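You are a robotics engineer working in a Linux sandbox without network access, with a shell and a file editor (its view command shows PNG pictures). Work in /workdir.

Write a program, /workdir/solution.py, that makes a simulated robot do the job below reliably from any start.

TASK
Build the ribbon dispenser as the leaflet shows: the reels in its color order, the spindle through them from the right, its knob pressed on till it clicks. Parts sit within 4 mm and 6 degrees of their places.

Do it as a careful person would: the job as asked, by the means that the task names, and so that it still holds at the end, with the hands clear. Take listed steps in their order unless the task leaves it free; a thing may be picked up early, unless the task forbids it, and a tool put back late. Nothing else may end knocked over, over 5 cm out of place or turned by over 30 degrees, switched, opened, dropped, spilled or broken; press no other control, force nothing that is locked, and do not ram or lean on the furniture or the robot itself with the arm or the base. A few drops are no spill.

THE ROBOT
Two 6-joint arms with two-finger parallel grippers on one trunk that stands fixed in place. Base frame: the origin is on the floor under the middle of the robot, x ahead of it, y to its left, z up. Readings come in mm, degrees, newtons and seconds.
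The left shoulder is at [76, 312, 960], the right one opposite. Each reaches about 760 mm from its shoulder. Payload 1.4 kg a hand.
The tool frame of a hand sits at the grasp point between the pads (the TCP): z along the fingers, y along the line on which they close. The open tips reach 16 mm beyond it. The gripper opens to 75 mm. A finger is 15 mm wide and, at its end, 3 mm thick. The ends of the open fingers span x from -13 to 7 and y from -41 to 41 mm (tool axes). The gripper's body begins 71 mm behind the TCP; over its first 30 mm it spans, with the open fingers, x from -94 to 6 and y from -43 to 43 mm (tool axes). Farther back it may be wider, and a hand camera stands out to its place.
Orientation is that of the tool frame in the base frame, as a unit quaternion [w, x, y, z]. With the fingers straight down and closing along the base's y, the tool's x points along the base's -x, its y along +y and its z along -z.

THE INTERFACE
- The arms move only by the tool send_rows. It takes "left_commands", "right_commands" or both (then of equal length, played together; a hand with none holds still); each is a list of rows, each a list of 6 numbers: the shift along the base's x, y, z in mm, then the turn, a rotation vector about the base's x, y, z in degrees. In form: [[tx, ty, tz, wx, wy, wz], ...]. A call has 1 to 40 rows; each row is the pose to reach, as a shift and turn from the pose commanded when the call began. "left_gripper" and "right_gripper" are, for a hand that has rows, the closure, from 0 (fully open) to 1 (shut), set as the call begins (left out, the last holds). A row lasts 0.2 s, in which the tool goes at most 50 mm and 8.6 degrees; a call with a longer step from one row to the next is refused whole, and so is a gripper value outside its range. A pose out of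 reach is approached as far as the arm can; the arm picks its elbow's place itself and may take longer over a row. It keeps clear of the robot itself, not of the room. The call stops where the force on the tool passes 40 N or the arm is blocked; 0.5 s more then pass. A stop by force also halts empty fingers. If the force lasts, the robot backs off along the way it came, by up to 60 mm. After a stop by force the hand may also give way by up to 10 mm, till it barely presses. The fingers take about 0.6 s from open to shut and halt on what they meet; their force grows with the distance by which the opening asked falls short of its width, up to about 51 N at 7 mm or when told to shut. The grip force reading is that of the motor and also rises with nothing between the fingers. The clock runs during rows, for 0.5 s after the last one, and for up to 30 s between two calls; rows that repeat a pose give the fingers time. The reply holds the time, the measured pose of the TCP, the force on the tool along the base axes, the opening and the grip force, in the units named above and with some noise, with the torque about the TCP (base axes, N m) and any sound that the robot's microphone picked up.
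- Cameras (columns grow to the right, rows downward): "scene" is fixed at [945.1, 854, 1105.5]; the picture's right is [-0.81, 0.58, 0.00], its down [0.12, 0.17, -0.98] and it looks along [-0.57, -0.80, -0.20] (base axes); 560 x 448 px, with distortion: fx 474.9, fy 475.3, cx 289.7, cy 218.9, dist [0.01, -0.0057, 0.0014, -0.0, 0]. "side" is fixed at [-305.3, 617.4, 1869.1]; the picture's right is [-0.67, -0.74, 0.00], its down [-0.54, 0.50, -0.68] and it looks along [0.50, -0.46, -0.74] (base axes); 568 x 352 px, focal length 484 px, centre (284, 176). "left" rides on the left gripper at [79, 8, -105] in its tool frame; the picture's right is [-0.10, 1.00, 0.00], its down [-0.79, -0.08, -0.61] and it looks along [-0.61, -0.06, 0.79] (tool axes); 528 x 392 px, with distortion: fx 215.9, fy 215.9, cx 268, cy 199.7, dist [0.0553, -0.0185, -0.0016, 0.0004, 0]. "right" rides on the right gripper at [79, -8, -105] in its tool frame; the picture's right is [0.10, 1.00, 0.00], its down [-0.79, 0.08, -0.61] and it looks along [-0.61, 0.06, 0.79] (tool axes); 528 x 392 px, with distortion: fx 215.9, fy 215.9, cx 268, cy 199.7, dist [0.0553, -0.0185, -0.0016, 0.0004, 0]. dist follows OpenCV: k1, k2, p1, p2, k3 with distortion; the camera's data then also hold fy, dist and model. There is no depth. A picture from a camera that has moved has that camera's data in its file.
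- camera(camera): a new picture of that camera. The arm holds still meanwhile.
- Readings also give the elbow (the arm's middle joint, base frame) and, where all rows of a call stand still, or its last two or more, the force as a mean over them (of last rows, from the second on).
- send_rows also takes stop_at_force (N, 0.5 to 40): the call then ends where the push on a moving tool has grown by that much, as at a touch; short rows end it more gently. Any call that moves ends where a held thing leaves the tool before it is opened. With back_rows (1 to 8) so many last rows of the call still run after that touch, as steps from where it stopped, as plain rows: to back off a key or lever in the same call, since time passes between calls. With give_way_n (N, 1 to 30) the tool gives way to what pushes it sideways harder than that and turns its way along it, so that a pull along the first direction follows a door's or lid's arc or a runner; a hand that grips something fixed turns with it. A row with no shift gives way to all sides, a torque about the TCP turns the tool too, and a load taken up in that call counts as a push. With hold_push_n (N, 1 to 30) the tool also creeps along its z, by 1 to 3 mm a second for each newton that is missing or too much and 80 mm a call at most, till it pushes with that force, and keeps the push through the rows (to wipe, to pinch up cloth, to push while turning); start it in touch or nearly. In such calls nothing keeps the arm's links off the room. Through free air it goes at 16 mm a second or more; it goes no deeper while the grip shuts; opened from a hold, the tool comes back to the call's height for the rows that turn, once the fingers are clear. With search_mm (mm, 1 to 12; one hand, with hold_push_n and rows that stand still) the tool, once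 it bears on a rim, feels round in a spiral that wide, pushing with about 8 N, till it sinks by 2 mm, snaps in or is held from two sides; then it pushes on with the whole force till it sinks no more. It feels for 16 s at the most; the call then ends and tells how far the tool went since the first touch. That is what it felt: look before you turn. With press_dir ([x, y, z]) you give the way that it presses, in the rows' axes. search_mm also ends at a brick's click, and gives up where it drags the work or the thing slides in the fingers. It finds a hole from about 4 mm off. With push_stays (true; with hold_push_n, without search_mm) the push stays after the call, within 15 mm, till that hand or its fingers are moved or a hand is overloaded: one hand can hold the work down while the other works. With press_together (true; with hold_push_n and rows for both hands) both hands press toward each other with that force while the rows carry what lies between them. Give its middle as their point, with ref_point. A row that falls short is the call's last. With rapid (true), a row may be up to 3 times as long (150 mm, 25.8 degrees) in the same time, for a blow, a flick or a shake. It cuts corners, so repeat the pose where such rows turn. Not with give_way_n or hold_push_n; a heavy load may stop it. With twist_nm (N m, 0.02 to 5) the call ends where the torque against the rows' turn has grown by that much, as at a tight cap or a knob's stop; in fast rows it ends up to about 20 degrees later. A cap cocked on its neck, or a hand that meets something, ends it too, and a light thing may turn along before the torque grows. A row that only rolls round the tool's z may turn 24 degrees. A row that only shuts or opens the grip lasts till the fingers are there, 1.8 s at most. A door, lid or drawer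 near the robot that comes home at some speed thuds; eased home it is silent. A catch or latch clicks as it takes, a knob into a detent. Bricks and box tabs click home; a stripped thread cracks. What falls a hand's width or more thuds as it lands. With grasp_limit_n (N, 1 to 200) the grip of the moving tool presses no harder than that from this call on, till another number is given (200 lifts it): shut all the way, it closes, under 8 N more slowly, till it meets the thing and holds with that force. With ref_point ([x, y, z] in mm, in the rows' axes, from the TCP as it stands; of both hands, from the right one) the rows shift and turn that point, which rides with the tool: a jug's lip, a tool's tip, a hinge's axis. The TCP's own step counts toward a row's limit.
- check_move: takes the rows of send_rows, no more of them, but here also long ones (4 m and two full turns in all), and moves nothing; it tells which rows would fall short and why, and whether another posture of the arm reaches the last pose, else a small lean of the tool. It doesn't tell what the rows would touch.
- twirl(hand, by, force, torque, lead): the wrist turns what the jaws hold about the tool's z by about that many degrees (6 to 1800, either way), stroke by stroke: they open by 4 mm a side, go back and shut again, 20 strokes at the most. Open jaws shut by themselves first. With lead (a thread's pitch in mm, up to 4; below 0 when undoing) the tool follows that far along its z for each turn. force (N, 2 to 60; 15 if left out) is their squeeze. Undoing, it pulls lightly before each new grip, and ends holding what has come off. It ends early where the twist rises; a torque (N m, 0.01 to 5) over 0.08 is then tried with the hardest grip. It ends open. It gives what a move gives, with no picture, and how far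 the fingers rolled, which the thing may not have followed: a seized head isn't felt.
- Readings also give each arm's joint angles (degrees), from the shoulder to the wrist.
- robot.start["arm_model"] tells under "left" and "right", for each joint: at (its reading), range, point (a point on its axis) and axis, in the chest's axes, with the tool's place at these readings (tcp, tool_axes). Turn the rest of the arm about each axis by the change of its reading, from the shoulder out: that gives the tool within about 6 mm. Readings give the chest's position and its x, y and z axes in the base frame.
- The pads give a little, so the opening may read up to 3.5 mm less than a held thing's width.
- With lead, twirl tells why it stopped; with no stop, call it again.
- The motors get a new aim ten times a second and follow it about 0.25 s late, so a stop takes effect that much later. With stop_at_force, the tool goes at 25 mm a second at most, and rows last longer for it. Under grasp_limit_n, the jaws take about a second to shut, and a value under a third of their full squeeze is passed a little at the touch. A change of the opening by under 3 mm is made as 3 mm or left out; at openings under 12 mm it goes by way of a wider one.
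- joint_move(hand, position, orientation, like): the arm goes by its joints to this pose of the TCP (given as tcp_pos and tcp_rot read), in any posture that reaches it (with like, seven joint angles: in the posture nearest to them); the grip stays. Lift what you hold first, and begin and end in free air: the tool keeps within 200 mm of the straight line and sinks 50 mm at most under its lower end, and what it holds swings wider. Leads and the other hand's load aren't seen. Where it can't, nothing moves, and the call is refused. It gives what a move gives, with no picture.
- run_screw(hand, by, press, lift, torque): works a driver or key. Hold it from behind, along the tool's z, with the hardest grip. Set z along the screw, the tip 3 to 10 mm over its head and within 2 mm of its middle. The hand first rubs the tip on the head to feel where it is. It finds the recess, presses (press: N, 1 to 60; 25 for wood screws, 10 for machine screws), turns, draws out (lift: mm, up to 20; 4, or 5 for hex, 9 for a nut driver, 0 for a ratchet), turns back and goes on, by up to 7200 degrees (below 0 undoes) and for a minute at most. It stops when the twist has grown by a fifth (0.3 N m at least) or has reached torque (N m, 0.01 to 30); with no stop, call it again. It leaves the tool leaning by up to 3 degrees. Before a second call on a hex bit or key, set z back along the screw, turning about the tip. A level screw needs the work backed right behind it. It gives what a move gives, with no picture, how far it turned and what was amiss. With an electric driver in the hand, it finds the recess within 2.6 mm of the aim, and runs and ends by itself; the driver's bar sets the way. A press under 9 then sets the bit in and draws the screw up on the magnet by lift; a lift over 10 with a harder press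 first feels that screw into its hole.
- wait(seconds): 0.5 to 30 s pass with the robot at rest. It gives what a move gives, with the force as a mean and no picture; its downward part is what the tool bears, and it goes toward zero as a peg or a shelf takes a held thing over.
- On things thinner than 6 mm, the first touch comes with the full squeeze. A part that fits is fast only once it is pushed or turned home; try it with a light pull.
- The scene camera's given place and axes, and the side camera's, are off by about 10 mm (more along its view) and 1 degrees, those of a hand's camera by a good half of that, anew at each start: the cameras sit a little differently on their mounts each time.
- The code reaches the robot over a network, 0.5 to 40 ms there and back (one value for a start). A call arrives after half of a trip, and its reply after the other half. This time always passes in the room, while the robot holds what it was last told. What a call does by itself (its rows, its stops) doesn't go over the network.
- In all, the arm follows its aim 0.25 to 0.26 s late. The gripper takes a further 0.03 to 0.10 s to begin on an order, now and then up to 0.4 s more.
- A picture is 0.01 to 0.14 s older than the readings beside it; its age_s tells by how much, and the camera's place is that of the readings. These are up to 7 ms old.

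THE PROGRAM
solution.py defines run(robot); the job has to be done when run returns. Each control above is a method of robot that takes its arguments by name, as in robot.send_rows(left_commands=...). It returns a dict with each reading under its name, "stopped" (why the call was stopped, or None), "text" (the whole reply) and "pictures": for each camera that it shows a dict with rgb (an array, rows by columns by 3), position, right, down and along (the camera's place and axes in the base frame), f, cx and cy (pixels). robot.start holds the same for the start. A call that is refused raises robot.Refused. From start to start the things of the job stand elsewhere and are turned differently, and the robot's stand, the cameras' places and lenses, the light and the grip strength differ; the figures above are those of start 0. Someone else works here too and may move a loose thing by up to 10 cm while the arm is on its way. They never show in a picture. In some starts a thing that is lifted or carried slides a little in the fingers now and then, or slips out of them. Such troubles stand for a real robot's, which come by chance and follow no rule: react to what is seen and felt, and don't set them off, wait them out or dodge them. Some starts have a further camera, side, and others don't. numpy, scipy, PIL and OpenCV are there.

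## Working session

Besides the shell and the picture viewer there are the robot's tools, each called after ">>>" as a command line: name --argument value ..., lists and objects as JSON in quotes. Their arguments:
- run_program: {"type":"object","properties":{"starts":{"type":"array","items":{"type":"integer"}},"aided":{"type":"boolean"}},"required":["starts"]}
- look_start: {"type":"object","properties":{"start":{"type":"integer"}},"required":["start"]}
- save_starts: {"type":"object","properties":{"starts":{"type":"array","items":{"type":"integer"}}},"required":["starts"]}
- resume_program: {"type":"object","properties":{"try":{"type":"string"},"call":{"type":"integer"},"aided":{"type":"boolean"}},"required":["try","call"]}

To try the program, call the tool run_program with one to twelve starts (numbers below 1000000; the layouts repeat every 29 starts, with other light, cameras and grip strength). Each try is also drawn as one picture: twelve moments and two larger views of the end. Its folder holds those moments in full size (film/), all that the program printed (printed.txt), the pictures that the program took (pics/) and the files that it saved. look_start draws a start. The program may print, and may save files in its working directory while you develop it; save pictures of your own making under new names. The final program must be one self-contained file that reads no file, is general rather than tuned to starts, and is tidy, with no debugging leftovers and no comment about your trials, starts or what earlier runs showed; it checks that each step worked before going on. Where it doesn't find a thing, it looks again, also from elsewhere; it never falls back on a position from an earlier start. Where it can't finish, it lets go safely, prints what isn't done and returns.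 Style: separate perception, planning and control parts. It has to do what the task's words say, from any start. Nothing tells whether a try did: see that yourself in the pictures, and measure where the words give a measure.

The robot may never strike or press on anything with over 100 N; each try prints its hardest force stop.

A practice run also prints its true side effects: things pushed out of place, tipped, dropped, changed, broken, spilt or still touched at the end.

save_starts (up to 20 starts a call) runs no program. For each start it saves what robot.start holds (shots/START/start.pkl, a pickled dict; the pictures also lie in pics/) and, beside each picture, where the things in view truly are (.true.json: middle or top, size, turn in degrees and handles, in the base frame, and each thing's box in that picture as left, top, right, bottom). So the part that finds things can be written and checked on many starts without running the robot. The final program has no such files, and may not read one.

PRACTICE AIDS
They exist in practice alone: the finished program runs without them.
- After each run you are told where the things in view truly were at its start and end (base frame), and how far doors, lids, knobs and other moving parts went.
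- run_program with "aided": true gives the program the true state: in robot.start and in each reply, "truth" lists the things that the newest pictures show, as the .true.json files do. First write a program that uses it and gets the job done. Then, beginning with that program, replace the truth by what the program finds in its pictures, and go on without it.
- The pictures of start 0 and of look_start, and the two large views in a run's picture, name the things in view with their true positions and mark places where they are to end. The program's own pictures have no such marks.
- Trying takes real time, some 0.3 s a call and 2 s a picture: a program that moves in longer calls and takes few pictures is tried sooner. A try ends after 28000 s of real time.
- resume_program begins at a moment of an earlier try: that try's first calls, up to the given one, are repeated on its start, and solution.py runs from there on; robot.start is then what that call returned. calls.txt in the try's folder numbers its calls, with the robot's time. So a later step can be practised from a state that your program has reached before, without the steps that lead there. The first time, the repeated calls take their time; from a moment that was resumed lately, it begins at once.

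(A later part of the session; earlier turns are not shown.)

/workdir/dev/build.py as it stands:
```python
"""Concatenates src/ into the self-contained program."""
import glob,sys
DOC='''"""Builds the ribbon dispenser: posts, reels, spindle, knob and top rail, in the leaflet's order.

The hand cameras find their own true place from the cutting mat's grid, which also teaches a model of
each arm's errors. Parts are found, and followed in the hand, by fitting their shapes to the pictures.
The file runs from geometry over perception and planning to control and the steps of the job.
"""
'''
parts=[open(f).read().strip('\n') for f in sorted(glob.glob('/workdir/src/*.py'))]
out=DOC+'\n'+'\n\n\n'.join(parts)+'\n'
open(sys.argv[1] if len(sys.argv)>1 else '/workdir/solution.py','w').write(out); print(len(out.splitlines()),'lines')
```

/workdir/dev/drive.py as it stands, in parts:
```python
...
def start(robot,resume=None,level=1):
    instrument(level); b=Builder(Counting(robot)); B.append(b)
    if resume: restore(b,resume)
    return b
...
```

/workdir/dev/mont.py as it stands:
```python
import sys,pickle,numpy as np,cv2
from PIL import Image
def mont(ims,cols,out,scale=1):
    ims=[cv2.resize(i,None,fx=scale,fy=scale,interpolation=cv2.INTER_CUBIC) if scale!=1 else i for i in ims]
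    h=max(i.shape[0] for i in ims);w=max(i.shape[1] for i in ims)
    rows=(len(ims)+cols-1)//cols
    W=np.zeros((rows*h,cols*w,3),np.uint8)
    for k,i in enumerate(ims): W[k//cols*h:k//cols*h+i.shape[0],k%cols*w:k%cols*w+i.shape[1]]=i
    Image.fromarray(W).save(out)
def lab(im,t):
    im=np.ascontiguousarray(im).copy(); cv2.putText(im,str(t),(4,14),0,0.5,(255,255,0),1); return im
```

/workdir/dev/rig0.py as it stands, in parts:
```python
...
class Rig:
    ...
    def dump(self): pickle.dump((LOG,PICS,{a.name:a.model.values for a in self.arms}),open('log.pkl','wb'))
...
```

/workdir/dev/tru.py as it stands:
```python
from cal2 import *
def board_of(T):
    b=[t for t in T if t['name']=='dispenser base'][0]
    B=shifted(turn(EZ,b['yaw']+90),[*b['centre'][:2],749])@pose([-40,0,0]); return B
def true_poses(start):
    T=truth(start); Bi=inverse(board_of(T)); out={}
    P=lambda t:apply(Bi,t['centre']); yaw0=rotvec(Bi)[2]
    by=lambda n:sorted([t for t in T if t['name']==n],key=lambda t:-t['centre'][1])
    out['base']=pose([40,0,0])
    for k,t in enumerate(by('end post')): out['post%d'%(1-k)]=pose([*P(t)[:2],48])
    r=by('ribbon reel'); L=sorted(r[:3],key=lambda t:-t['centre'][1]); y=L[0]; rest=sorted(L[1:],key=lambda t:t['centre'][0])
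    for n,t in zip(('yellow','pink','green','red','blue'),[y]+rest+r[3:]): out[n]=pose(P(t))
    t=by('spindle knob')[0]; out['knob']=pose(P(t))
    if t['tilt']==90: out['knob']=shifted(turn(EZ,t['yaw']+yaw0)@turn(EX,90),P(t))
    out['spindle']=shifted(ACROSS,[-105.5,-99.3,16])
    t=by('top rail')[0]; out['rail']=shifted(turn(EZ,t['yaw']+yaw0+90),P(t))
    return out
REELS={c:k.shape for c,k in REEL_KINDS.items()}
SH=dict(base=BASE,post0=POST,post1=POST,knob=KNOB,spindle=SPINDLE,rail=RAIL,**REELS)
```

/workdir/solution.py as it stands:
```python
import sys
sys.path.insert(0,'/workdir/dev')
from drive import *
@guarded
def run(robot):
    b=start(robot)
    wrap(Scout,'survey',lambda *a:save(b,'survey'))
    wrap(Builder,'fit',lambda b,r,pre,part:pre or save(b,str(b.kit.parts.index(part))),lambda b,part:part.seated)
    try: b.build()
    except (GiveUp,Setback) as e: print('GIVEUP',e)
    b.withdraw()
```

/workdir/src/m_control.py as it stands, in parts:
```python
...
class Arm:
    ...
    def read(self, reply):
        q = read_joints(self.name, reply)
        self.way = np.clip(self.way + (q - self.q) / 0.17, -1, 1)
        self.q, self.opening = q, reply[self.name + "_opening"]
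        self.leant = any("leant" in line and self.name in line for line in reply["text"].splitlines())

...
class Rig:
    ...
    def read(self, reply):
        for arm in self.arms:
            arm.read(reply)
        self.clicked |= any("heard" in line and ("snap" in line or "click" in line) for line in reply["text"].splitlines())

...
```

```bash
cd /workdir && cat src/q_seating.py src/r_building.py
```

```text
class Seater:
    """Puts a held part into its seat, watched by both hand cameras."""

    HOVER = 5.0
    PRESS_FORCES = (3, 6, 9, 12, 15, 18, 22, 26, 30, 34)

    def __init__(self, handler):
        self.handler, self.mover, self.watch, self.planner = handler, handler.mover, handler.watch, handler.planner
        self.rig, self.kit = handler.rig, handler.kit

    def short(self, part):
        return self.kit.progress(part)[0]

    def has_entered(self, part, mouth, depth):
        """Whether a part is so deep in a mouth. The knob gains nothing by pushing the spindle back."""
        return self.short(part) + (self.short(self.kit.spindle) if part is self.kit.knob else 0) < mouth - depth

    def goal(self, part, short, aside=np.zeros(3)):
        """The tool's pose with the part on its way in, so far short of home and with its tips so far aside."""
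        way_in = self.kit.way_in(part)
        T = shifted(part.kind.nearest(self.kit.home(part), part.pose), -short * way_in)
        if part is self.kit.spindle:
            T = nudged(T, np.r_[0 * aside, np.degrees(np.cross(way_in, aside)) / norm(part.kind.tips[0])])
        else:
            T = shifted(T, aside)
        return T @ inverse(part.in_hand)

    def measure(self, eyes, *things, earlier=()):
        """Brings the base, and some other things, up to date from new pictures; tells whether they all show."""
        pictures, shown = [*earlier] + [self.watch.look(arm) for arm in eyes], True
        for thing in (self.kit.base, *things):
            seen = self.watch.follow(thing, pictures)
            if seen is Seen.GONE:
                thing.doubtful = True
                raise Setback(f"the {thing.name} is not seen where it should be")
            shown &= seen is Seen.THERE
        return shown

    def view(self, part, beside, points=None):
        """Takes the free hand's camera to where it sees a held part's tips from another side than the eye beside does."""
        arm, kind = part.holder, part.kind
        if points is None:
            near_tips = part.shape.skin[norm(part.shape.skin[:, None] - kind.tips).min(1) < 100]
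            points = apply(self.goal(part, kind.entry + 8) @ part.in_hand, np.vstack([near_tips[::1 + len(near_tips) // 20], kind.tips.repeat(6, 0)]))
        hiding = self.kit.things(part) + [body[:2] for body in arm_bodies(arm, arm.q, arm.opening)]
        later = np.array([self.goal(part, short) for short in (kind.entry + kind.lead + 10, kind.entry / 2, -10)] + [backed(self.goal(part, 0), STAND_OFF)])
        later = arm.model.joints_for(np.concatenate([later, shifted(later, -15 * arm.side * EY)]))
        return self.mover.to_view(self.rig.other(arm), points, hiding, later, beside=[origin(beside.tool() @ beside.model.mount)],
                                  downward=35, along=self.kit.way_in(part))

    def measure_in_depth(self, part, eyes):
        """Measures a held part with the free hand's camera in two places, since one alone can't tell how far off it is."""
        earlier = [self.watch.look(arm) for arm in eyes[1:]]
        moved = bool(earlier) and self.view(part, eyes[1])
        self.measure(eyes if moved else eyes[:1], part, earlier=earlier)

    def come_near(self, part):
        """Carries the part to before its seat, and the other hand's camera to where it sees both. Gives the arms that look."""
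        arm, kind = part.holder, part.kind
        tool, _ = Transfer(self.planner, part).seat_for()
        self.mover.travel(arm, arm.model.joints_for(shifted(tool, -self.kit.way_in(part) * (kind.entry + kind.lead))))
        for points in (None, apply(self.kit.base.lies, FRAME.sketch)):
            eyes = [arm] + [self.rig.other(arm)] * self.view(part, arm, points)
            if self.measure(eyes, part):
                break
        if not np.isfinite(Transfer(self.planner, part).seat_for(spare=-1)[1]):
            raise Setback(f"the {part.name} can't be seated as it is held")
        return eyes

    def aim(self, part, mouth, aside):
        """Brings the part to where a stroke of one joint takes it into a mouth; gives that stroke for each mm."""
        arm, kind, way_in = part.holder, part.kind, self.kit.way_in(part)
        stroke, slant = arm.stroke_for(apply(part.pose, kind.tips).mean(0), way_in)
        target = shifted(self.goal(part, mouth, aside), -self.HOVER * slant)
        metric = tolerances(self.kit.base.lies, *kind.aim)
        metric[:3, :3] = metric[:3, :3] @ (np.eye(3) + np.outer(way_in - slant, way_in))
        if norm(difference(target, arm.tool()) * [1, 1, 1, 2, 2, 2]) > 8:
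            arm.line(target, free=mouth == kind.entry)
        arm.settle(target, apply(part.in_hand, kind.tips), metric, 10)
        return stroke

    def enter(self, part, eyes, mouth, depth=4):
        """Finds the way into a mouth; where the part lands on its rim it is drawn back and aimed anew, a little to one side."""
        kind = part.kind
        for tries, aside in enumerate([np.zeros(3), *spiral(kind.way_in, 7) * np.outer(np.linspace(1.1, 2.4, 7), kind.aim[0])]):
            self.aim(part, mouth, aside)
            if mouth != kind.entry:
                self.measure(eyes)
            elif tries or part not in self.kit.reels:
                self.measure_in_depth(part, eyes)
            else:
                self.measure(eyes, part)
            if self.thrust(part, eyes, mouth, aside, depth):
                return
            part.holder.line(self.goal(part, mouth + self.HOVER), free=False)
            if part is self.kit.knob:
                self.restore_spindle(eyes)
        part.doubtful = True
        raise Setback(f"the {part.name} does not find its way in")

    def thrust(self, part, eyes, mouth, aside, depth):
        """One try at a mouth; tells whether the part went in that deep. A part that is caught in it but sticks is pushed harder.

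        The loose base gives way to the spindle's level push, so there only pictures tell.
        """
        arm, stroke = part.holder, self.aim(part, mouth, aside)
        inside = arm.q + stroke * (self.short(part) - mouth + 1.5)
        onward = arm.straight(arm.model.frames(inside, arm.way)[6], self.goal(part, mouth - 9), 4)
        arm.follow([*eased(arm.q, inside, 4), inside, *onward], free=False)
        if part is self.kit.spindle:
            if not self.measure(eyes):
                raise Setback("no picture shows whether the spindle goes in")
        elif not self.has_entered(part, mouth, depth) and self.kit.progress(part)[1] < 3:
            arm.line(self.goal(part, mouth - 20), step=4, free=False)
        return self.has_entered(part, mouth, depth)

    def push_home(self, part):
        for beyond in (1, 4, 8):
            part.holder.line(self.goal(part, -beyond), step=4, free=False)
            if self.short(part) < 1.5:
                break

    def restore_spindle(self, eyes):
        """Pushes the held spindle home again if it has slid back."""
        spindle = self.kit.spindle
        if not self.has_entered(spindle, spindle.kind.mouths[-1], 3):
            self.enter(spindle, eyes, spindle.kind.mouths[-1])
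        if self.short(spindle) > 2:
            self.push_home(spindle)
        spindle.holder.relax()

    def back_up(self, arm, eyes):
        """Takes hold of the spindle's head, so that the knob has something to be pressed against."""
        spindle = self.kit.spindle
        self.handler.grasp(spindle, arm, Transfer(self.planner, spindle).hold_in_seat(arm), alone=False)
        spindle.seated = True
        self.restore_spindle(eyes)

    def press(self, knob):
        """Presses knob and spindle together, harder and harder, until the knob clicks."""
        way = self.kit.way_in(knob)
        pushes = {knob.holder: way, self.kit.spindle.holder: -way}
        starts = {arm: (arm.q, arm.bend(push, origin(arm.load.pose)), origin(arm.load.pose)) for arm, push in pushes.items()}
        last = 0
        for force in self.PRESS_FORCES:
            ramp = np.linspace(last, force, 4)[[1, 2, 3, 3]]
            try:
                self.rig.send({arm: [arm.leading(q, np.clip(2 * bend, -1, 1)) + f * bend for f in ramp] for arm, (q, bend, _) in starts.items()})
                last = force
            except Blocked:
                last = 0
            finally:
                knob.seated = self.rig.clicked
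            if self.rig.clicked or max(norm(origin(arm.load.pose) - place) for arm, (_, _, place) in starts.items()) > 15:
                break
        self.rig.send({arm: np.linspace(arm.command, arm.resting(arm.q), 5)[1:] for arm in starts})
        if not self.rig.clicked:
            raise Setback("the knob does not click")

    def seat(self, part):
        eyes = self.come_near(part)
        if part is self.kit.knob:
            self.measure_in_depth(part, eyes)
            self.back_up(self.rig.other(part.holder), eyes[:1])
            self.rig.clicked = False
            self.enter(part, eyes[:1], part.kind.entry, 6)
            self.press(part)
            for held in (self.kit.spindle, part):
                self.handler.let_go(held)
                held.lies = held.kind.nearest(self.kit.home(held), held.lies)
        else:
            for mouth in part.kind.mouths:
                self.enter(part, eyes, mouth)
            self.push_home(part)
            self.handler.let_go(part)
        self.check(part, eyes)

    def check(self, part, eyes):
        """Notes the part as seated if new pictures show it so, else as in need of a closer look."""
        pictures = [self.watch.look(arm) for arm in eyes]
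        self.watch.follow(self.kit.base, pictures)
        seen = self.watch.follow(part, pictures)
        part.seated = part.seated or seen is Seen.THERE and self.kit.in_seat(part)
        part.doubtful = not part.seated
class Builder:
    """Goes through the leaflet's steps."""

    ATTEMPTS = 10

    def __init__(self, robot):
        self.rig, self.kit = Rig(robot), Kit()
        self.planner, self.watch = Planner(self.rig, self.kit), Watch(self.rig, self.kit)
        self.mover = Mover(self.planner)
        self.scout, self.handler = Scout(self.mover, self.watch), Handler(self.mover, self.watch)
        self.seater = Seater(self.handler)

    def bring(self, part):
        """Takes the part, changes the hold until one suits its seat, and seats it."""
        part.setbacks_in_hand += bool(part.holder)
        for changes in range(9):
            self.refresh(part)
            if part.seated:
                return
            transfer = Transfer(self.planner, part)
            try:
                hold, change = transfer.plan(changes)
            except OutOfReach:
                self.handler.rake(part)
                continue
            if not part.holder:
                self.handler.pick(part, hold, transfer.way_out())
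            if change is None:
                self.seater.seat(part)
            elif change.in_air:
                self.handler.hand_over(part, change.taker, change.station)
            else:
                self.handler.lay_down(part, change.station)
        if not part.seated:
            raise Setback(f"the {part.name} comes no nearer its seat")

    def disengage(self, arm):
        """Notes what a hand still holds, and takes it into free air."""
        kit, part = self.kit, arm.load
        if part and arm.opening < part.grasp.width - 4.5:
            part.lies, part.doubtful, part.holder, arm.load = part.pose, True, None, None
        elif part and part.seated:
            part.doubtful = True
            self.handler.let_go(part)
        elif part and kit.guided(part):
            arm.line(shifted(arm.tool(), Transfer(self.planner, part).way_out()), free=False)
        if not arm.load and arm.opening < 70:
            self.mover.open_hand(arm, arm.opening + 30)
        if arm.snagged or self.planner.gauge(arm)(arm.q[None])[0] < 8:
            for thing in [kit.base] + [arm.load] * bool(arm.load):
                thing.doubtful |= arm.snagged
            arm.snagged = False
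            self.mover.draw_back(arm)

    def recover(self):
        """After a setback: takes both hands into free air, and an empty one out of the way of one that holds a part."""
        first, second = sorted(self.rig.arms, key=lambda arm: bool(arm.load) and not arm.load.seated)
        try:
            self.disengage(first)
            if second.load and not first.load:
                with suppress(Setback):
                    self.mover.park(first)
        finally:
            self.disengage(second)

    def refresh(self, part):
        """Makes sure of where the part is, and what it goes onto. After two setbacks with one hold it is laid down, to be taken afresh."""
        if part.holder and (part.setbacks_in_hand > 1 or part.doubtful and not self.scout.inspect_held(part)):
            part.setbacks_in_hand = 0
            self.handler.put_aside(part)
        for thing in [self.kit.base] + [self.kit.spindle] * (part is self.kit.knob) + [part]:
            if not thing.holder and (thing.lies is None or thing.doubtful and not self.scout.inspect(thing)):
                self.scout.find(thing, thing.lies)
            thing.doubtful = False
        part.seated |= not part.holder and self.kit.in_seat(part) and (part is not self.kit.knob or self.rig.clicked)

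    def persist(self, name, step):
        """Does a step, anew after each setback."""
        for attempt in range(self.ATTEMPTS):
            try:
                if attempt:
                    self.recover()
                return step()
            except Setback as setback:
                print(f"{name}: {setback}")
        raise GiveUp(f"too many setbacks with the {name}")

    def fit(self, part):
        self.persist(part.name, partial(self.bring, part))

    def build(self):
        """Posts and reels are looked over before the spindle locks them in, and everything at the end, when only the rail can be reset."""
        kit = self.kit
        self.scout.survey()
        for stage in (kit.posts + kit.reels, kit.parts, [kit.rail]):
            if not all(part.seated for part in stage):
                for part in stage:
                    self.fit(part)
                self.persist("review", self.scout.review)

    def withdraw(self):
        """Lays down whatever is still held and takes both hands clear."""
        steps = [self.recover] + [partial(self.handler.put_aside, part) for part in self.kit.parts]
        for step in steps + [partial(self.mover.travel, arm, self.planner.rest(arm)) for arm in self.rig.arms]:
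            try:
                step()
            except Setback as setback:
                print(f"while withdrawing: {setback}")


def run(robot):
    builder = Builder(robot)
    try:
        builder.build()
    except (GiveUp, Setback) as reason:
        print(f"Giving up: {reason}.")
    builder.withdraw()
    missing = [part.name for part in builder.kit.parts if not part.seated]
    print(f"Not done: {', '.join(missing)}." if missing else "The ribbon dispenser is built.")
```

```bash
cd /workdir && cp -r src /tmp/src_044 && cp -r src dev/src_044 && python3 dev/build.py /tmp/b.py && for m in pyflakes pycodestyle black pylint ruff yapf autopep8; do python3 -c "import $m" 2>/dev/null && echo have $m; done; python3 --version; awk '{l=length($0)} l>120{a++} l>130{b++} l>140{c++} l>150{d++} END{print a,b,c,d}' /tmp/b.py; cat > dev/unused.py <<'E'
import ast,re,sys,collections
s=open(sys.argv[1]).read(); t=ast.parse(s)
loads=collections.Counter(); stores={}
for n in ast.walk(t):
    if isinstance(n,ast.Name):
        if isinstance(n.ctx,ast.Load): loads[n.id]+=1
        else: stores.setdefault(n.id,n.lineno)
    elif isinstance(n,ast.Attribute):
        if isinstance(n.ctx,ast.Load): loads['.'+n.attr]+=1
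        else: stores.setdefault('.'+n.attr,n.lineno)
    elif isinstance(n,ast.ClassDef):
        stores.setdefault(n.name,n.lineno)
        for f in n.body:
            if isinstance(f,ast.FunctionDef): stores.setdefault('.'+f.name,f.lineno); f._m=1
    elif isinstance(n,(ast.Import,ast.ImportFrom)):
        for a in n.names: stores.setdefault(a.asname or a.name,n.lineno)
for n in ast.walk(t):
    if isinstance(n,ast.FunctionDef):
        if not getattr(n,'_m',0): stores.setdefault(n.name,n.lineno)
        used={x.id for x in ast.walk(n) if isinstance(x,ast.Name) and isinstance(x.ctx,ast.Load)}
        for a in n.args.args:
            if a.arg not in used and a.arg!='self': print('arg',n.name,a.arg,n.lineno)
        for x in ast.walk(n):
            if isinstance(x,ast.Name) and isinstance(x.ctx,ast.Store) and x.id not in used and x.id!='_': print('local',n.name,x.id,x.lineno)
for k,l in stores.items():
    if not loads[k] and not loads['.'+k] and not k.startswith('.__') and k!='_': print('unused',k,l)
E
python3 dev/unused.py /tmp/b.py; grep -n "grid_fit\|\.spread\|\.miss(" dev/drive.py | cut -c1-220; grep -n "\.miss(" src/*.py
```

```text
2649 lines
Python 3.13.15
167 75 24 7
unused .miss 2003
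unused .read_pose 559
unused .grid_fit 760
unused run 2641
50:        LOG.append(dict(n=w.rig.robot.n,arm=arm.name,pose=p.pose,located=p.located,fit=p.grid_fit,state=state(types.SimpleNamespace(rig=w.rig,kit=w.kit)) if 0 else None,
51:           tool=arm.tool(),opening=arm.opening,parts={q.name:q.pose for q in [w.kit.base]+w.kit.parts},K=p.K,dist=p.dist,rgb=p.rgb,read=p.read_pose,q=arm.q,way=arm.way,hands=[(SHAPE_ID.get(id(s)),T) for s,T in p.hands
52:        if level>1 or not p.located: print('   [%d] look %s %s'%(w.rig.robot.n,arm.name,'model off '+f1(difference(p.pose,pre)) if p.located else 'NOT located %d %.2f'%p.grid_fit))
```

```bash
cd /workdir && cat dev/drive.py | cut -c1-260; cat dev/lib.py | head -20; cat dev/ed.py
```

```text
"""Development harness: logs, pickles state, keeps pictures with overlays."""
import lib
from lib import *
from tru import board_of
import traceback,functools
LOG=[]; MOVES=[]
class Counting:
    def __init__(s,robot): s._r=robot; s.n=0; s.last=robot.start; s.truth=robot.start.get('truth'); s.texts=[]
    def __getattr__(s,k):
        v=getattr(s._r,k)
        if k in('start','Refused') or not callable(v): return v
        def f(**kw):
            s.n+=1; r=v(**kw)
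            if 't' in r: s.last=r
            if r.get('truth'): s.truth=r['truth']
            tx=r.get('text','')
            odd=[l for l in tx.split('\n') if l and not l.startswith(('t:','left_','right_','chest','Picture','picture','left joints allow','right joints allow')) and 'stops so far' not in l]
            if odd and k!='camera' and tx!='every row is in reach': print('   [%d] %s'%(s.n,' | '.join(odd)[:260]))
            return r
        return f
def state(b):
    return dict(n=b.rig.robot.n,arms=[{k:v for k,v in vars(a).items() if k not in('rig','load')} for a in b.rig.arms],
        parts=[dict({k:v for k,v in vars(p).items() if k not in('kind','shape','holder','seat')},holder=p.holder.name if p.holder else None) for p in [b.kit.base]+b.kit.parts])
def save(b,name): pickle.dump(state(b),open(f'state_{name}.pkl','wb')); print('== saved',name,'call',b.rig.robot.n,'t %.0f'%b.rig.robot.last['t'],'real %.0f'%(time.time()-T0),flush=True)
def restore(b,path):
    s=pickle.load(open(path,'rb')) if isinstance(path,str) else path
    if hasattr(b.rig,'robot'): b.rig.robot.n=s['n']
    for a,d in zip(b.rig.arms,s['arms']): vars(a).update(d); a.load=None
    for p,d in zip([b.kit.base]+b.kit.parts,s['parts']):
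        vars(p).update(d); p.holder={a.name:a for a in b.rig.arms}.get(d['holder'])
        if p.holder: p.holder.load=p
def f1(v): return '['+' '.join('%.1f'%x for x in np.ravel(v))+']'
def wrap(cls,name,after=None,before=None):
    old=getattr(cls,name)
    @functools.wraps(old)
    def new(self,*a,**k):
        pre=before(self,*a,**k) if before else None
        r=old(self,*a,**k)
        if after: after(self,r,pre,*a,**k)
        return r
    setattr(cls,name,new)
def desc(T):
    z=T[:3,2]; return 'yaw%.0f tilt%.0f'%(np.degrees(np.arctan2(z[1],z[0])),np.degrees(np.arccos(np.clip(-z[2],-1,1))))
def rel(kit,part):
    home=part.kind.nearest(kit.home(part),part.pose); d=difference(part.pose,home); R=kit.base.lies[:3,:3].T
    return 'tips '+f1((apply(part.pose,part.kind.tips)-apply(home,part.kind.tips))@R.T)+' turn '+f1(R@d[3:])
T0=time.time()
def instrument(level=1):
    def looked(w,p,pre,arm):
        LOG.append(dict(n=w.rig.robot.n,arm=arm.name,pose=p.pose,located=p.located,fit=p.grid_fit,state=state(types.SimpleNamespace(rig=w.rig,kit=w.kit)) if 0 else None,
           tool=arm.tool(),opening=arm.opening,parts={q.name:q.pose for q in [w.kit.base]+w.kit.parts},K=p.K,dist=p.dist,rgb=p.rgb,read=p.read_pose,q=arm.q,way=arm.way,hands=[(SHAPE_ID.get(id(s)),T) for s,T in p.hands],spread=p.spread))
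        if level>1 or not p.located: print('   [%d] look %s %s'%(w.rig.robot.n,arm.name,'model off '+f1(difference(p.pose,pre)) if p.located else 'NOT located %d %.2f'%p.grid_fit))
    wrap(Watch,'look',looked,lambda w,arm:arm.model.camera(arm.q,arm.way))
    def upd(w,r,pre,part,pictures,*a,**k):
        if part.pose is not None:
            for e in LOG[-len(pictures):]: e['parts'][part.name]=part.pose
        d=difference(part.pose,pre) if pre is not None and part.pose is not None else None
        if r is Seen.HIDDEN: print('   [%d] %s hidden'%(w.rig.robot.n,part.name)); return
        r=r in(True,Seen.THERE)
        if level>1 or not r or d is None or norm(d)>2.5: print('   [%d] %s%s %s'%(w.rig.robot.n,part.name,' held' if part.holder else '','NOT SURE' if not r else 'moved '+f1(d) if d is not None else 'at '+f1(origin(part.pose))))
    for n in('follow','search'): wrap(Watch,n,upd,lambda w,part,*a,**k:part.pose)
    def planned(t,r,pre,*a):
        hold,ch=r; cost=hold.cost; print('[%d] PLAN %s: %s w%d %s'%(t.planner.rig.robot.n,t.part.name,hold.arm.name,hold.grasp.width,desc(t.part.pose@hold.grasp.tool)),'direct' if not ch else 'ASIDE' if not ch[0] else ('air' if ch[2] else 'mat')+' to %s w%d at
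    wrap(Raking,'plan',lambda t,r,pre:print('[%d] RAKE'%t.planner.rig.robot.n,r[1].name,'from',f1(origin(r[0].before)),'at',f1(r[0].place),f1(r[0].way),r[0].length,'to',f1(origin(r[0].after)),'turn %.0f'%difference(r[0].after,r[0].before)[5]))
    wrap(Transfer,"plan",planned,lambda t,*a:time.time())
    wrap(Seater,'measure',lambda s,r,pre,arms,*ps,**k:print('   [%d] measured'%s.rig.robot.n,rel(s.kit,arms[0].load),'base',f1(difference(s.kit.base.lies,pre)[[0,1,5]])),lambda s,*a,**k:s.kit.base.lies)
    def lined(arm,r,pre,path,free=True):
        if arm.load and not free and B and norm(origin(arm.load.pose)-origin(B[0].kit.home(arm.load)))<arm.load.kind.entry+30: print('   [%d] line ->'%arm.rig.robot.n,rel(B[0].kit,arm.load),'F',f1(arm.rig.robot.last[arm.name+'_contact_force']),*(['spindle',rel
    wrap(Rig,'send',lambda rig,r,pre,commands,**k:len(commands)>1 and print('   [%d] press'%rig.robot.n,rel(B[0].kit,B[0].kit.knob),rel(B[0].kit,B[0].kit.spindle),f1([rig.robot.last[s+'_contact_force'][1] for s in SIDES])))
    wrap(Arm,'follow',lined)
    wrap(Arm,'follow',lambda a,r,pre,path,free=True:MOVES.append(dict(pre,name=a.name,n=a.rig.robot.n,path=np.array(path),end=a.q,free=free,load=bool(a.load))),lambda a,*x,**k:dict(start=a.q,way=a.way,lag=a.lag.copy()))
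    def aimed_(s,r,pre,part,mouth,aside):
        arm=part.holder; w=s.kit.base.lies[:3,:3]@part.kind.way_in; sl=arm.stroke_for(apply(part.pose,part.kind.tips).mean(0),w)[1]; old=part.in_hand; h=s.kit.progress(part)[0]-mouth
        part.in_hand=inverse(arm.tool())@shifted(part.pose,sl*h); print('   [%d] aimed in %d, J%d, hover %.1f'%(s.rig.robot.n,s.rig.robot.n-pre,np.argmax(abs(r))+1,h),rel(s.kit,part),'aside',f1(aside)); part.in_hand=old
    wrap(Seater,'aim',aimed_,lambda s,*a:s.rig.robot.n)
    wrap(Handler,'grasp',lambda h,r,pre,part,arm,g,**k:print('   [%d] grasped, opening %.1f'%(h.rig.robot.n,arm.opening)))
    wrap(Scout,'review',lambda s,r,pre:print('[%d] REVIEW'%s.rig.robot.n,' '.join('%.1f/%.1f/%.1f'%s.kit.progress(p) for p in s.kit.parts if p.seated)))
    def checked(s,r,pre,part,eyes,*a): print('[%d] %s %s'%(s.rig.robot.n,'SEATED' if part.seated else 'NOT SEEN SEATED',part.name),rel(s.kit,part),'base',f1(difference(s.kit.base.lies,pose([40,0,0]))[[0,1,5]]))
    wrap(Seater,'check',checked)
import types
B=[]
SHAPES=dict(f1=FINGERS[1],f2=FINGERS[-1],palm=PALM,cam=CAMERA_HOUSING,wrist=WRIST_LINK,fore=FOREARM_LINK); SHAPE_ID={id(v):k for k,v in SHAPES.items()}
def start(robot,resume=None,level=1):
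    instrument(level); b=Builder(Counting(robot)); B.append(b)
    if resume: restore(b,resume)
    return b
def finish():
    pickle.dump(LOG,open('log.pkl','wb')); pickle.dump(MOVES,open('moves.pkl','wb')); print('calls',B[0].rig.robot.n,'pictures',len(LOG),'real %.0f'%(time.time()-T0))
def guarded(f):
    def run(robot):
        real=sys.stdout; sys.stdout=open('full.txt','w',buffering=1)
        try: f(robot)
        except Exception: print(''.join(traceback.format_exc().splitlines(True)[-5:]))
        finally:
            finish(); sys.stdout.close(); sys.stdout=real
            L=open('full.txt').read().splitlines(); import re
            keep=[l for l in L if re.match(r'[a-zA-Z]',l) or 'stopped' in l]
            print('\n'.join(l[:140] for l in keep[-8:])); print('seated:',[p.name[:3] for p in B[0].kit.parts if p.seated])
    return run
import glob,pickle,sys,time,os
sys.path.insert(0,'/workdir/dev')
for _f in sorted(glob.glob('/workdir/src/*.py')): exec(compile(open(_f).read(),_f,'exec'))
from mont import mont,lab
from plot import plot
np.set_printoptions(precision=2,suppress=True,linewidth=170)
def overlay(p,items,scale=3,box=None,gamma=.6,others=(),flip=True):
    im=(255*(p.rgb/255.)**gamma).astype(np.uint8); im=cv2.resize(im,None,fx=scale,fy=scale,interpolation=cv2.INTER_CUBIC); U=[]
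    for k,(shape,T) in enumerate(items):
        rows=shape.outline(apply(inverse(T),origin(p.pose))); pts=apply(T,shape.edge[rows]); pts=pts[in_sight(p,pts,others)]
        uv=p.project(pts); U.append(uv)
        for u in uv: cv2.circle(im,tuple(int(x) for x in np.rint(((u+.5)*scale-.5)*16)),14,[(255,0,255),(0,255,255),(255,255,0),(255,0,0)][k%4],-1,cv2.LINE_AA,4)
    if box=='auto' or isinstance(box,int):
        U=np.vstack(U) if len(np.vstack(U)) else np.array([[264,196.]]); c=(U.min(0)+U.max(0))/2; r=(U.max(0)-U.min(0))/2+15 if box=='auto' else np.array([box,box])
        box=[int(max(x,0)) for x in(c[0]-r[0],c[0]+r[0],c[1]-r[1],c[1]+r[1])]
    if box: im=im[box[2]*scale:box[3]*scale,box[0]*scale:box[1]*scale]
    return im[::-1,::-1] if flip else im
def sub(f,a,b,n=1):
    import glob
    f=f if '/' in f else glob.glob('/workdir/src/'+f+'*')[0]
    s=open(f).read(); assert s.count(a)>=1,(f,a); open(f,'w').write(s.replace(a,b) if n==0 else s.replace(a,b,n))
def between(f,a,b,new):
    import glob
    f=f if '/' in f else glob.glob('/workdir/src/'+f+'*')[0]
    s=open(f).read(); i=s.index(a); j=s.index(b,i+1) if b else len(s); open(f,'w').write(s[:i]+new+s[j:])
```

```bash
cd /workdir && cat > dev/wrap.py <<'E'
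"""Wraps over-long code lines at a clean place inside their outermost bracket; lists those that need a hand."""
import tokenize,io,glob,ast,sys
W=120
def wrap_once(src):
    L=src.split('\n'); toks=list(tokenize.generate_tokens(io.StringIO(src).readline)); stack=[]; cand={}; prev=None; fs=0
    for k,t in enumerate(toks):
        if t.type==tokenize.FSTRING_START: fs+=1
        if stack and not fs-(t.type==tokenize.FSTRING_START) and prev is not None and prev.end[0]==t.start[0] and len(L[t.start[0]-1])>W and t.string not in')]}':
            kind=None
            if t.string=='for': kind=0
            elif prev.string==',' and not stack[-1][2]: kind=1
            elif t.string=='if': kind=0.5 if stack[-1][2] else 1.5
            elif t.string in('and','or'): kind=1.5
            elif t.string in('+','-') and L[t.start[0]-1][t.end[1]]==' ': kind=2
            if kind is not None: cand.setdefault(t.start[0],[]).append((len(stack),kind,t.start[1],stack[-1][1]))
        if t.type==tokenize.FSTRING_END: fs-=1
        if t.type==tokenize.OP and t.string in'([{': stack.append([t.start[0],t.end[1],False])
        elif t.type==tokenize.OP and t.string in')]}': stack.pop()
        elif t.string in('for','lambda') and stack: stack[-1][2]=True
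        prev=t
    n=0
    for row in sorted(cand,reverse=True):
        l=L[row-1]; ok=[c for c in cand[row] if c[2]-1<=W and c[3]+len(l)-c[2]<=W and c[3]<=62 and len(l)-c[2]>=18 and c[2]-c[3]>=14]
        low=min(c[0] for c in cand[row]); ok=[c for c in ok if c[0]==low]
        if ok:
            c=min(ok,key=lambda c:(c[1],-c[2] if c[1] else c[2])); L[row-1:row]=[l[:c[2]].rstrip(),' '*c[3]+l[c[2]:]]; n+=1
    return '\n'.join(L),n
for f in sorted(glob.glob('/workdir/src/*.py')):
    s=open(f).read(); o,n=wrap_once(s)
    assert ast.dump(ast.parse(s))==ast.dump(ast.parse(o))
    if 'w' in sys.argv: open(f,'w').write(o)
    for i,l in enumerate(o.split('\n')):
        if len(l)>W: print(f[13:16],l.strip() if 's' not in sys.argv else l.strip()[:50])
E
python3 dev/wrap.py s | wc -l; python3 dev/wrap.py
```

```text
94
b_k q = np.stack([-side * swing, shoulder, elbow, np.degrees(pitch) + 180 - shoulder - elbow, 90 + side * lean, side * roll], -1)
c_s """pieces: (corners, colour) of convex solids. marks: (closed line, outward normal) of holes and rings on their faces.
c_s self.edge, self.tangent, self.length, self.left, self.right, self.smooth, self.edge_colour = map(np.array, zip(*samples))
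c_s FINGER_SECTIONS = [finger_section(*s) for s in ((16, -4, 6, 3), (-10, -28, 6.5, 7), (-38, -54, 7, 18), (-55, -90, 7.5, 25), (-68, -90, 7.5, 25))]
c_s PALM = Shape([(box([-94, 8], [-45, 45], [-92, -62]), "grey"), (lathe((36, -92), (33, -195), count=12) - 44 * EX, "grey")], skin_step=16)
c_s CAMERA_HOUSING = Shape([(box([-10, 70], [-14, 14], [-125, -95]), "grey"), (box([62, 104], [-28, 28], [-135, -90]), "grey")], skin_step=14)
c_s FOREARM_LINK = Shape([(np.vstack([box([0], [-35, 35], [-30, 85]), box([245], [-30, 30], [32, 88])]), "grey")], skin_step=30)
c_t BASE = Shape([(box([-40, 40], [-105, 105], [0, PLATE_TOP]), "wood"), (box([-32, 32], [-71.5, 71.5], [PLATE_TOP, 41.5]), "wood")],
c_t (box([-15, 15], [-5.5, 5.5], [-48, -32]), "wood"), (lathe((4, 40), (4, 48), (2.5, 52), count=16), "wood")],
c_t FRAME = Shape([(corners, "wood") for corners in BASE.pieces + [apply(T, POST.pieces[k]) for T in POST_SEATS for k in (0, 2)]],
c_t SPINDLE = Shape([(lathe((10, -10), (12, -8), (12, 10)), "brown"), (lathe((4, 10), (4, 193), (2.5, 198.5), count=16), "grey")], skin_step=4)
c_t LEAFLET = Shape([(np.vstack([box([198, 420], [-275, 275], [TABLE_TOP]), box([290, 420], [-275, 275], [270])]), "grey")], skin_step=200)
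c_t way_in: the direction, in the base's frame, in which it goes home; mouths: how far short of home it can be caught on a rim;
c_t """How far a part is short of home along its way in, how far its tips are beside that way, and how far it is turned."""
c_t return (miss @ self.way_in(part)).mean(), norm(np.cross(miss, self.way_in(part))).max(), norm(difference(home, part.pose)[3:])
d_p nearest = np.argmin([(red - r) ** 2 + (blue - b) ** 2 + (name == "brown") * (light > 0.25) for name, r, b in HUES], 0)
d_p dull = (self.colours == COLOURS.index("grey")) & (light < 0.1) | (self.colours == COLOURS.index("mat")) & (light < -0.9)
d_p """Pulls the pose onto the nearest lines. Gives it with the number and share of points that fit and its spread."""
d_p return T, int(fits.sum()) * every, np.average(fits, weights=self.certainty[index]), 0.35 * np.sqrt(np.diag(np.linalg.inv(H)))
d_p picture.located = count >= 250 and share >= 0.6 and max(spread[:3]) < 0.8 and abs(away[2]) < 5 * lean and norm(away[3:]) < 1.8 * lean
e_f """Bare steel shows by its hue, not by its glints; an edge with a foreign colour on its inner side counts for little."""
e_f self.offset = steps[2:-2] + peak * self.STEP * (after - before) / (2 * np.maximum(2 * at - before - after, 1e-6))
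e_f self.strength = peak * contrast ** 2 / (contrast ** 2 + np.where(steel, 0.04, 0.08)[:, None] ** 2) * np.where(foreign, 0.15, 1)
e_f """For the shape moved by a small step: how surely each line point has an edge near it, and how far off that is."""
f_c PRIOR = np.array([[300, 300, 60, 1, 1, 3], [5, 5, 8, 0.7, 0.7, 0.7], [2, 2, 2, 4, 2, 2], [0.5] * 6, [0.2] * 6], float)
f_c total = costs[0][axis][:, None] + costs[1][axis] + ((apart[axis] + GRID * (SQUARES[:, None] - SQUARES)) / 10) ** 2
g_s """What each pixel says for the part's colour and for grey. Known things, the floor and wide areas of one colour say nothing."""
g_s total[rows] += (np.maximum((unit(origin(picture.pose) - points[rows]) * normals[rows]).sum(-1), 0) * says).sum(1)
g_s """The pose that colours and edges both bear out best, or None. Close pictures of the part have to show it plainly."""
g_s if not best.sure or best.support < 0.42 or best.seen < 0.05 or close and (best.seen < 0.11 * len(self.pictures) or best.colours < 0.3):
g_s """Fits of a part that its seat guides: at home, which is likeliest if it is near that or can drop there, and slid back along its way in."""
g_s """The likeliest fit of a held part: as it was, slid or turned between the pads, or askew. One picture alone is easily misread."""
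g_s best = most_likely([Finding(kind, part.pose, pictures, others, unmoved(kind, tool, [1, 0.7, 1, 0.6, 1, 0.6]), 0.07 + lead),
g_s """The rail's long edges don't tell where along them it is: slides its fit to where its ends and holes show clearly best."""
g_s return sum((search.pull(np.zeros(6), 1.3)[0] - 0.45 * search.weight) @ (abs(search.jacobian[:, :3] @ at[:3, 1]) > 0.02) for search in searches)
g_s """How much darker the middle of one of the knob's ends is than a ring round it; None if no close picture shows it."""
g_s """Of two poses with nearly the same outline, the right one: by the knob's hole, and with the left of base and posts to the robot's left."""
g_w """A camera that is found well beside its expected pose means that the loose board has shifted, for both arms alike."""
g_w """Brings a part's pose up to date, in the hand if it is held. The base is seen together with its posts once they stand."""
h_p ([-160, 160], [-420, 420], [-60, 0]), ([-215, 900], [-900, 900], [-90, TABLE_TOP]), ([0, 500], [460, 900], [TABLE_TOP, 90]),
h_p + [(lathe((35, 860), (35, 1000), count=8) + [60, 300 * side, 0], "grey") for side in (1, -1)], skin_step=200)
h_p """A tool pose with the fingers down, tilted away from the robot, swung round by yaw and rolled about the fingers."""
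h_p """A function that gives the arm's clearance from everything for a stack of joint angles. A held part may have slid down."""
h_p obstacles, guarded = self.obstacles(arm) + self.other_arm(arm, margin, later), self.other_arm(arm, margin, later, True)
h_p """Whether a straight line in joint space keeps clear. From the route's ends on, the room that it needs climbs at this rate."""
h_p return (gaps(q) >= np.min([np.minimum(gap - 1 + climb * norm(places - place), 16) for place, gap in ends], 0)).all()
h_p ways.sort(key=lambda way: abs(np.diff([arm.q] + way, axis=0) * [3, 3, 3, 1, 1, 0.5]).max(1).sum() + 15 * len(way))
h_p """Joint angles, best first, from which an arm's camera sees these points near and from another side than the eyes beside.
h_p cost = shortfall(room, 4, 12) / 6 + np.log(distance / 185)[:, None] * 2 + ((np.degrees(height) - downward) / 35)[:, None] ** 2
h_p alike = max([1 - np.sin(np.radians(angle_between(across @ outward[k], across @ (eye - middle)))) for eye in beside], default=0)
i_t return np.min([apply(T, shape.corners)[..., 2].min(1) - margin for shape, T, margin in hand_bodies(tools, opening)], 0)
i_t """What it costs an arm to pass through each row of tool poses, for nearness to its joints' ends and to things."""
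i_t """The best pose of the tool with the held part at home, and its cost with so much room to spare for the fingers."""
i_t """The best grasp for one arm on the part where it lies: along its axis, but with the camera not looking at it end on."""
i_t costs += [grasp.cost for grasp in self.grasps] + 2 * (1 - tools[:, :3, 2] @ axis) + 5 * np.maximum(sights @ axis - 0.8, 0)
i_t """Poses in which the part may be laid on a free piece of the mat, with this grasp uppermost, and their costs."""
i_t poses = (shifted(turn(EZ, np.arange(0, 360, 20.0))[:, None], places).reshape(-1, 1, 4, 4) @ rests).reshape(-1, 4, 4)
i_t arm, opening, (stations, costs) = hold.arm, open_width(hold.grasp, 16), self._mat_stations(self.kind.rests, hold.grasp)
i_t """What it costs to have one hand on the part while each of some others comes for it, or the first draws back."""
i_t held = hand_bodies(giver.grasp.tool, giver.grasp.width) + hand_bodies(backed(giver.grasp.tool, 10), open_width(giver.grasp, 14))[:2]
i_t gaps[near] = np.minimum(gaps[near], clearance(hand_bodies(tools[near], np.array([t.grasp.width for t in takers])[near])[:2], held))
i_t cost += shortfall(clearance([Obstacle(self.kind.shape, station[None], 0)], self.obstacles[giver.arm]), 15, FAR)
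i_t best = min(best, (max(rough, fixed + self._station_cost(giver, taker, station, air)), giver, taker, station, air), key=lambda b: b[0])
i_t """The next hold and the change that follows it, or None to go straight to the seat. The more changes so far, the sooner None."""
i_t starts = [self.present_hold()] if part.holder else self._alike(self._holds(part.lies, self._take_cost, self.kind.grasps))
i_t """The poses through which the part slides and turns when this point of it is pushed; it pivots about a stop that it meets."""
i_t """Through how many of these poses the part may go: clear of other things, and gaining foothold on the board if it has little."""
i_t """Pushes on the sides of the part at a pose. Those cost more that take it into the room where the leaflet may stand."""
i_t way, beside, patch = -unit(normals[k] * [1, 1, 0]), (cloud - points[k]) * [1, 1, 0], tuple(np.r_[shape.skin[k] / 20, shape.normal[k]].round())
i_t depths = np.maximum.accumulate(-LEAFLET.distance(apply(poses, shape.corners) * [1, 1, 0] + 30 * EZ).min(1))
i_t yaw, tilt, roll, gap = np.array(list(itertools.product((-24, -12, 0, 12, 24), (0, 20, 32, 40, 46, 52, 58), range(-90, 91, 30), (9, 16, 24)))).T
i_t ways, shut = np.stack([tools, shifted(tools, np.outer(gap + stroke.length, stroke.way)), shifted(tools, LIFT * EZ)], 1), 0 * gap
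i_t costs[rows] += shortfall(clearance(hand_bodies(tools[rows], shut[rows]), [Obstacle(self.kind.shape, stroke.before, 0)]), 1.5, 4)
i_t """The first of the fewest strokes after which the part can be taken, with its arm and the tool's poses at both ends."""
i_t taking = min([1.5 * hold.cost for hold in self._holds(stroke.after, self._take_cost, self.kind.grasps)] + [hope + 30])
m_c """Whether the robot's guard lets the arm go this way past its other arm, and then lets that go to later joint angles."""
m_c return "other arm" not in self.rig.robot.check_move(**{name + "_commands": own.tolist() for name, own in rows.items()})["text"]
m_c """Inches till the tool is at the pose; tells whether it got there. If not, it may be touching, and has learnt nothing."""
m_c """The one joint that takes a point most nearly this way: its degrees for each mm gained, and the point's shift for that."""
n_m """Takes an arm to where its camera sees these points well, while the other stays; tells whether it got there."""
n_m costs[k] += np.maximum(4 - gaps, 0).mean() + 100 * (arm.model.room(tools).min() < min(0.5, arm.model.room(tool) - 0.3))
o_s """Finds the board, and in the same pictures the parts; what these don't show well is looked for from elsewhere."""
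o_s if pictures and part is not self.kit.base and self.kit.guided(part) and self.watch.follow(part, pictures) is Seen.THERE:
o_s """Looks the dispenser over; a part that is not seen in its seat, nor at a closer look, no longer counts as seated."""
p_h """Checks in a new picture that the part is where a pose of the tool, given in the part's frame, was planned for."""
p_h raise Setback(f"the {part.name} is {norm(change[:3]):.0f} mm and {norm(change[3:]):.0f} degrees from where it was")
q_s """Takes the free hand's camera to where it sees a held part's tips from another side than the eye beside does."""
q_s """Measures a held part with the free hand's camera in two places, since one alone can't tell how far off it is."""
q_s """Carries the part to before its seat, and the other hand's camera to where it sees both. Gives the arms that look."""
q_s """Finds the way into a mouth; where the part lands on its rim it is drawn back and aimed anew, a little to one side."""
q_s for tries, aside in enumerate([np.zeros(3), *spiral(kind.way_in, 7) * np.outer(np.linspace(1.1, 2.4, 7), kind.aim[0])]):
q_s """One try at a mouth; tells whether the part went in that deep. A part that is caught in it but sticks is pushed harder.
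r_b """Makes sure of where the part is, and what it goes onto. After two setbacks with one hold it is laid down, to be taken afresh."""
r_b """Posts and reels are looked over before the spindle locks them in, and everything at the end, when only the rail can be reset."""
```

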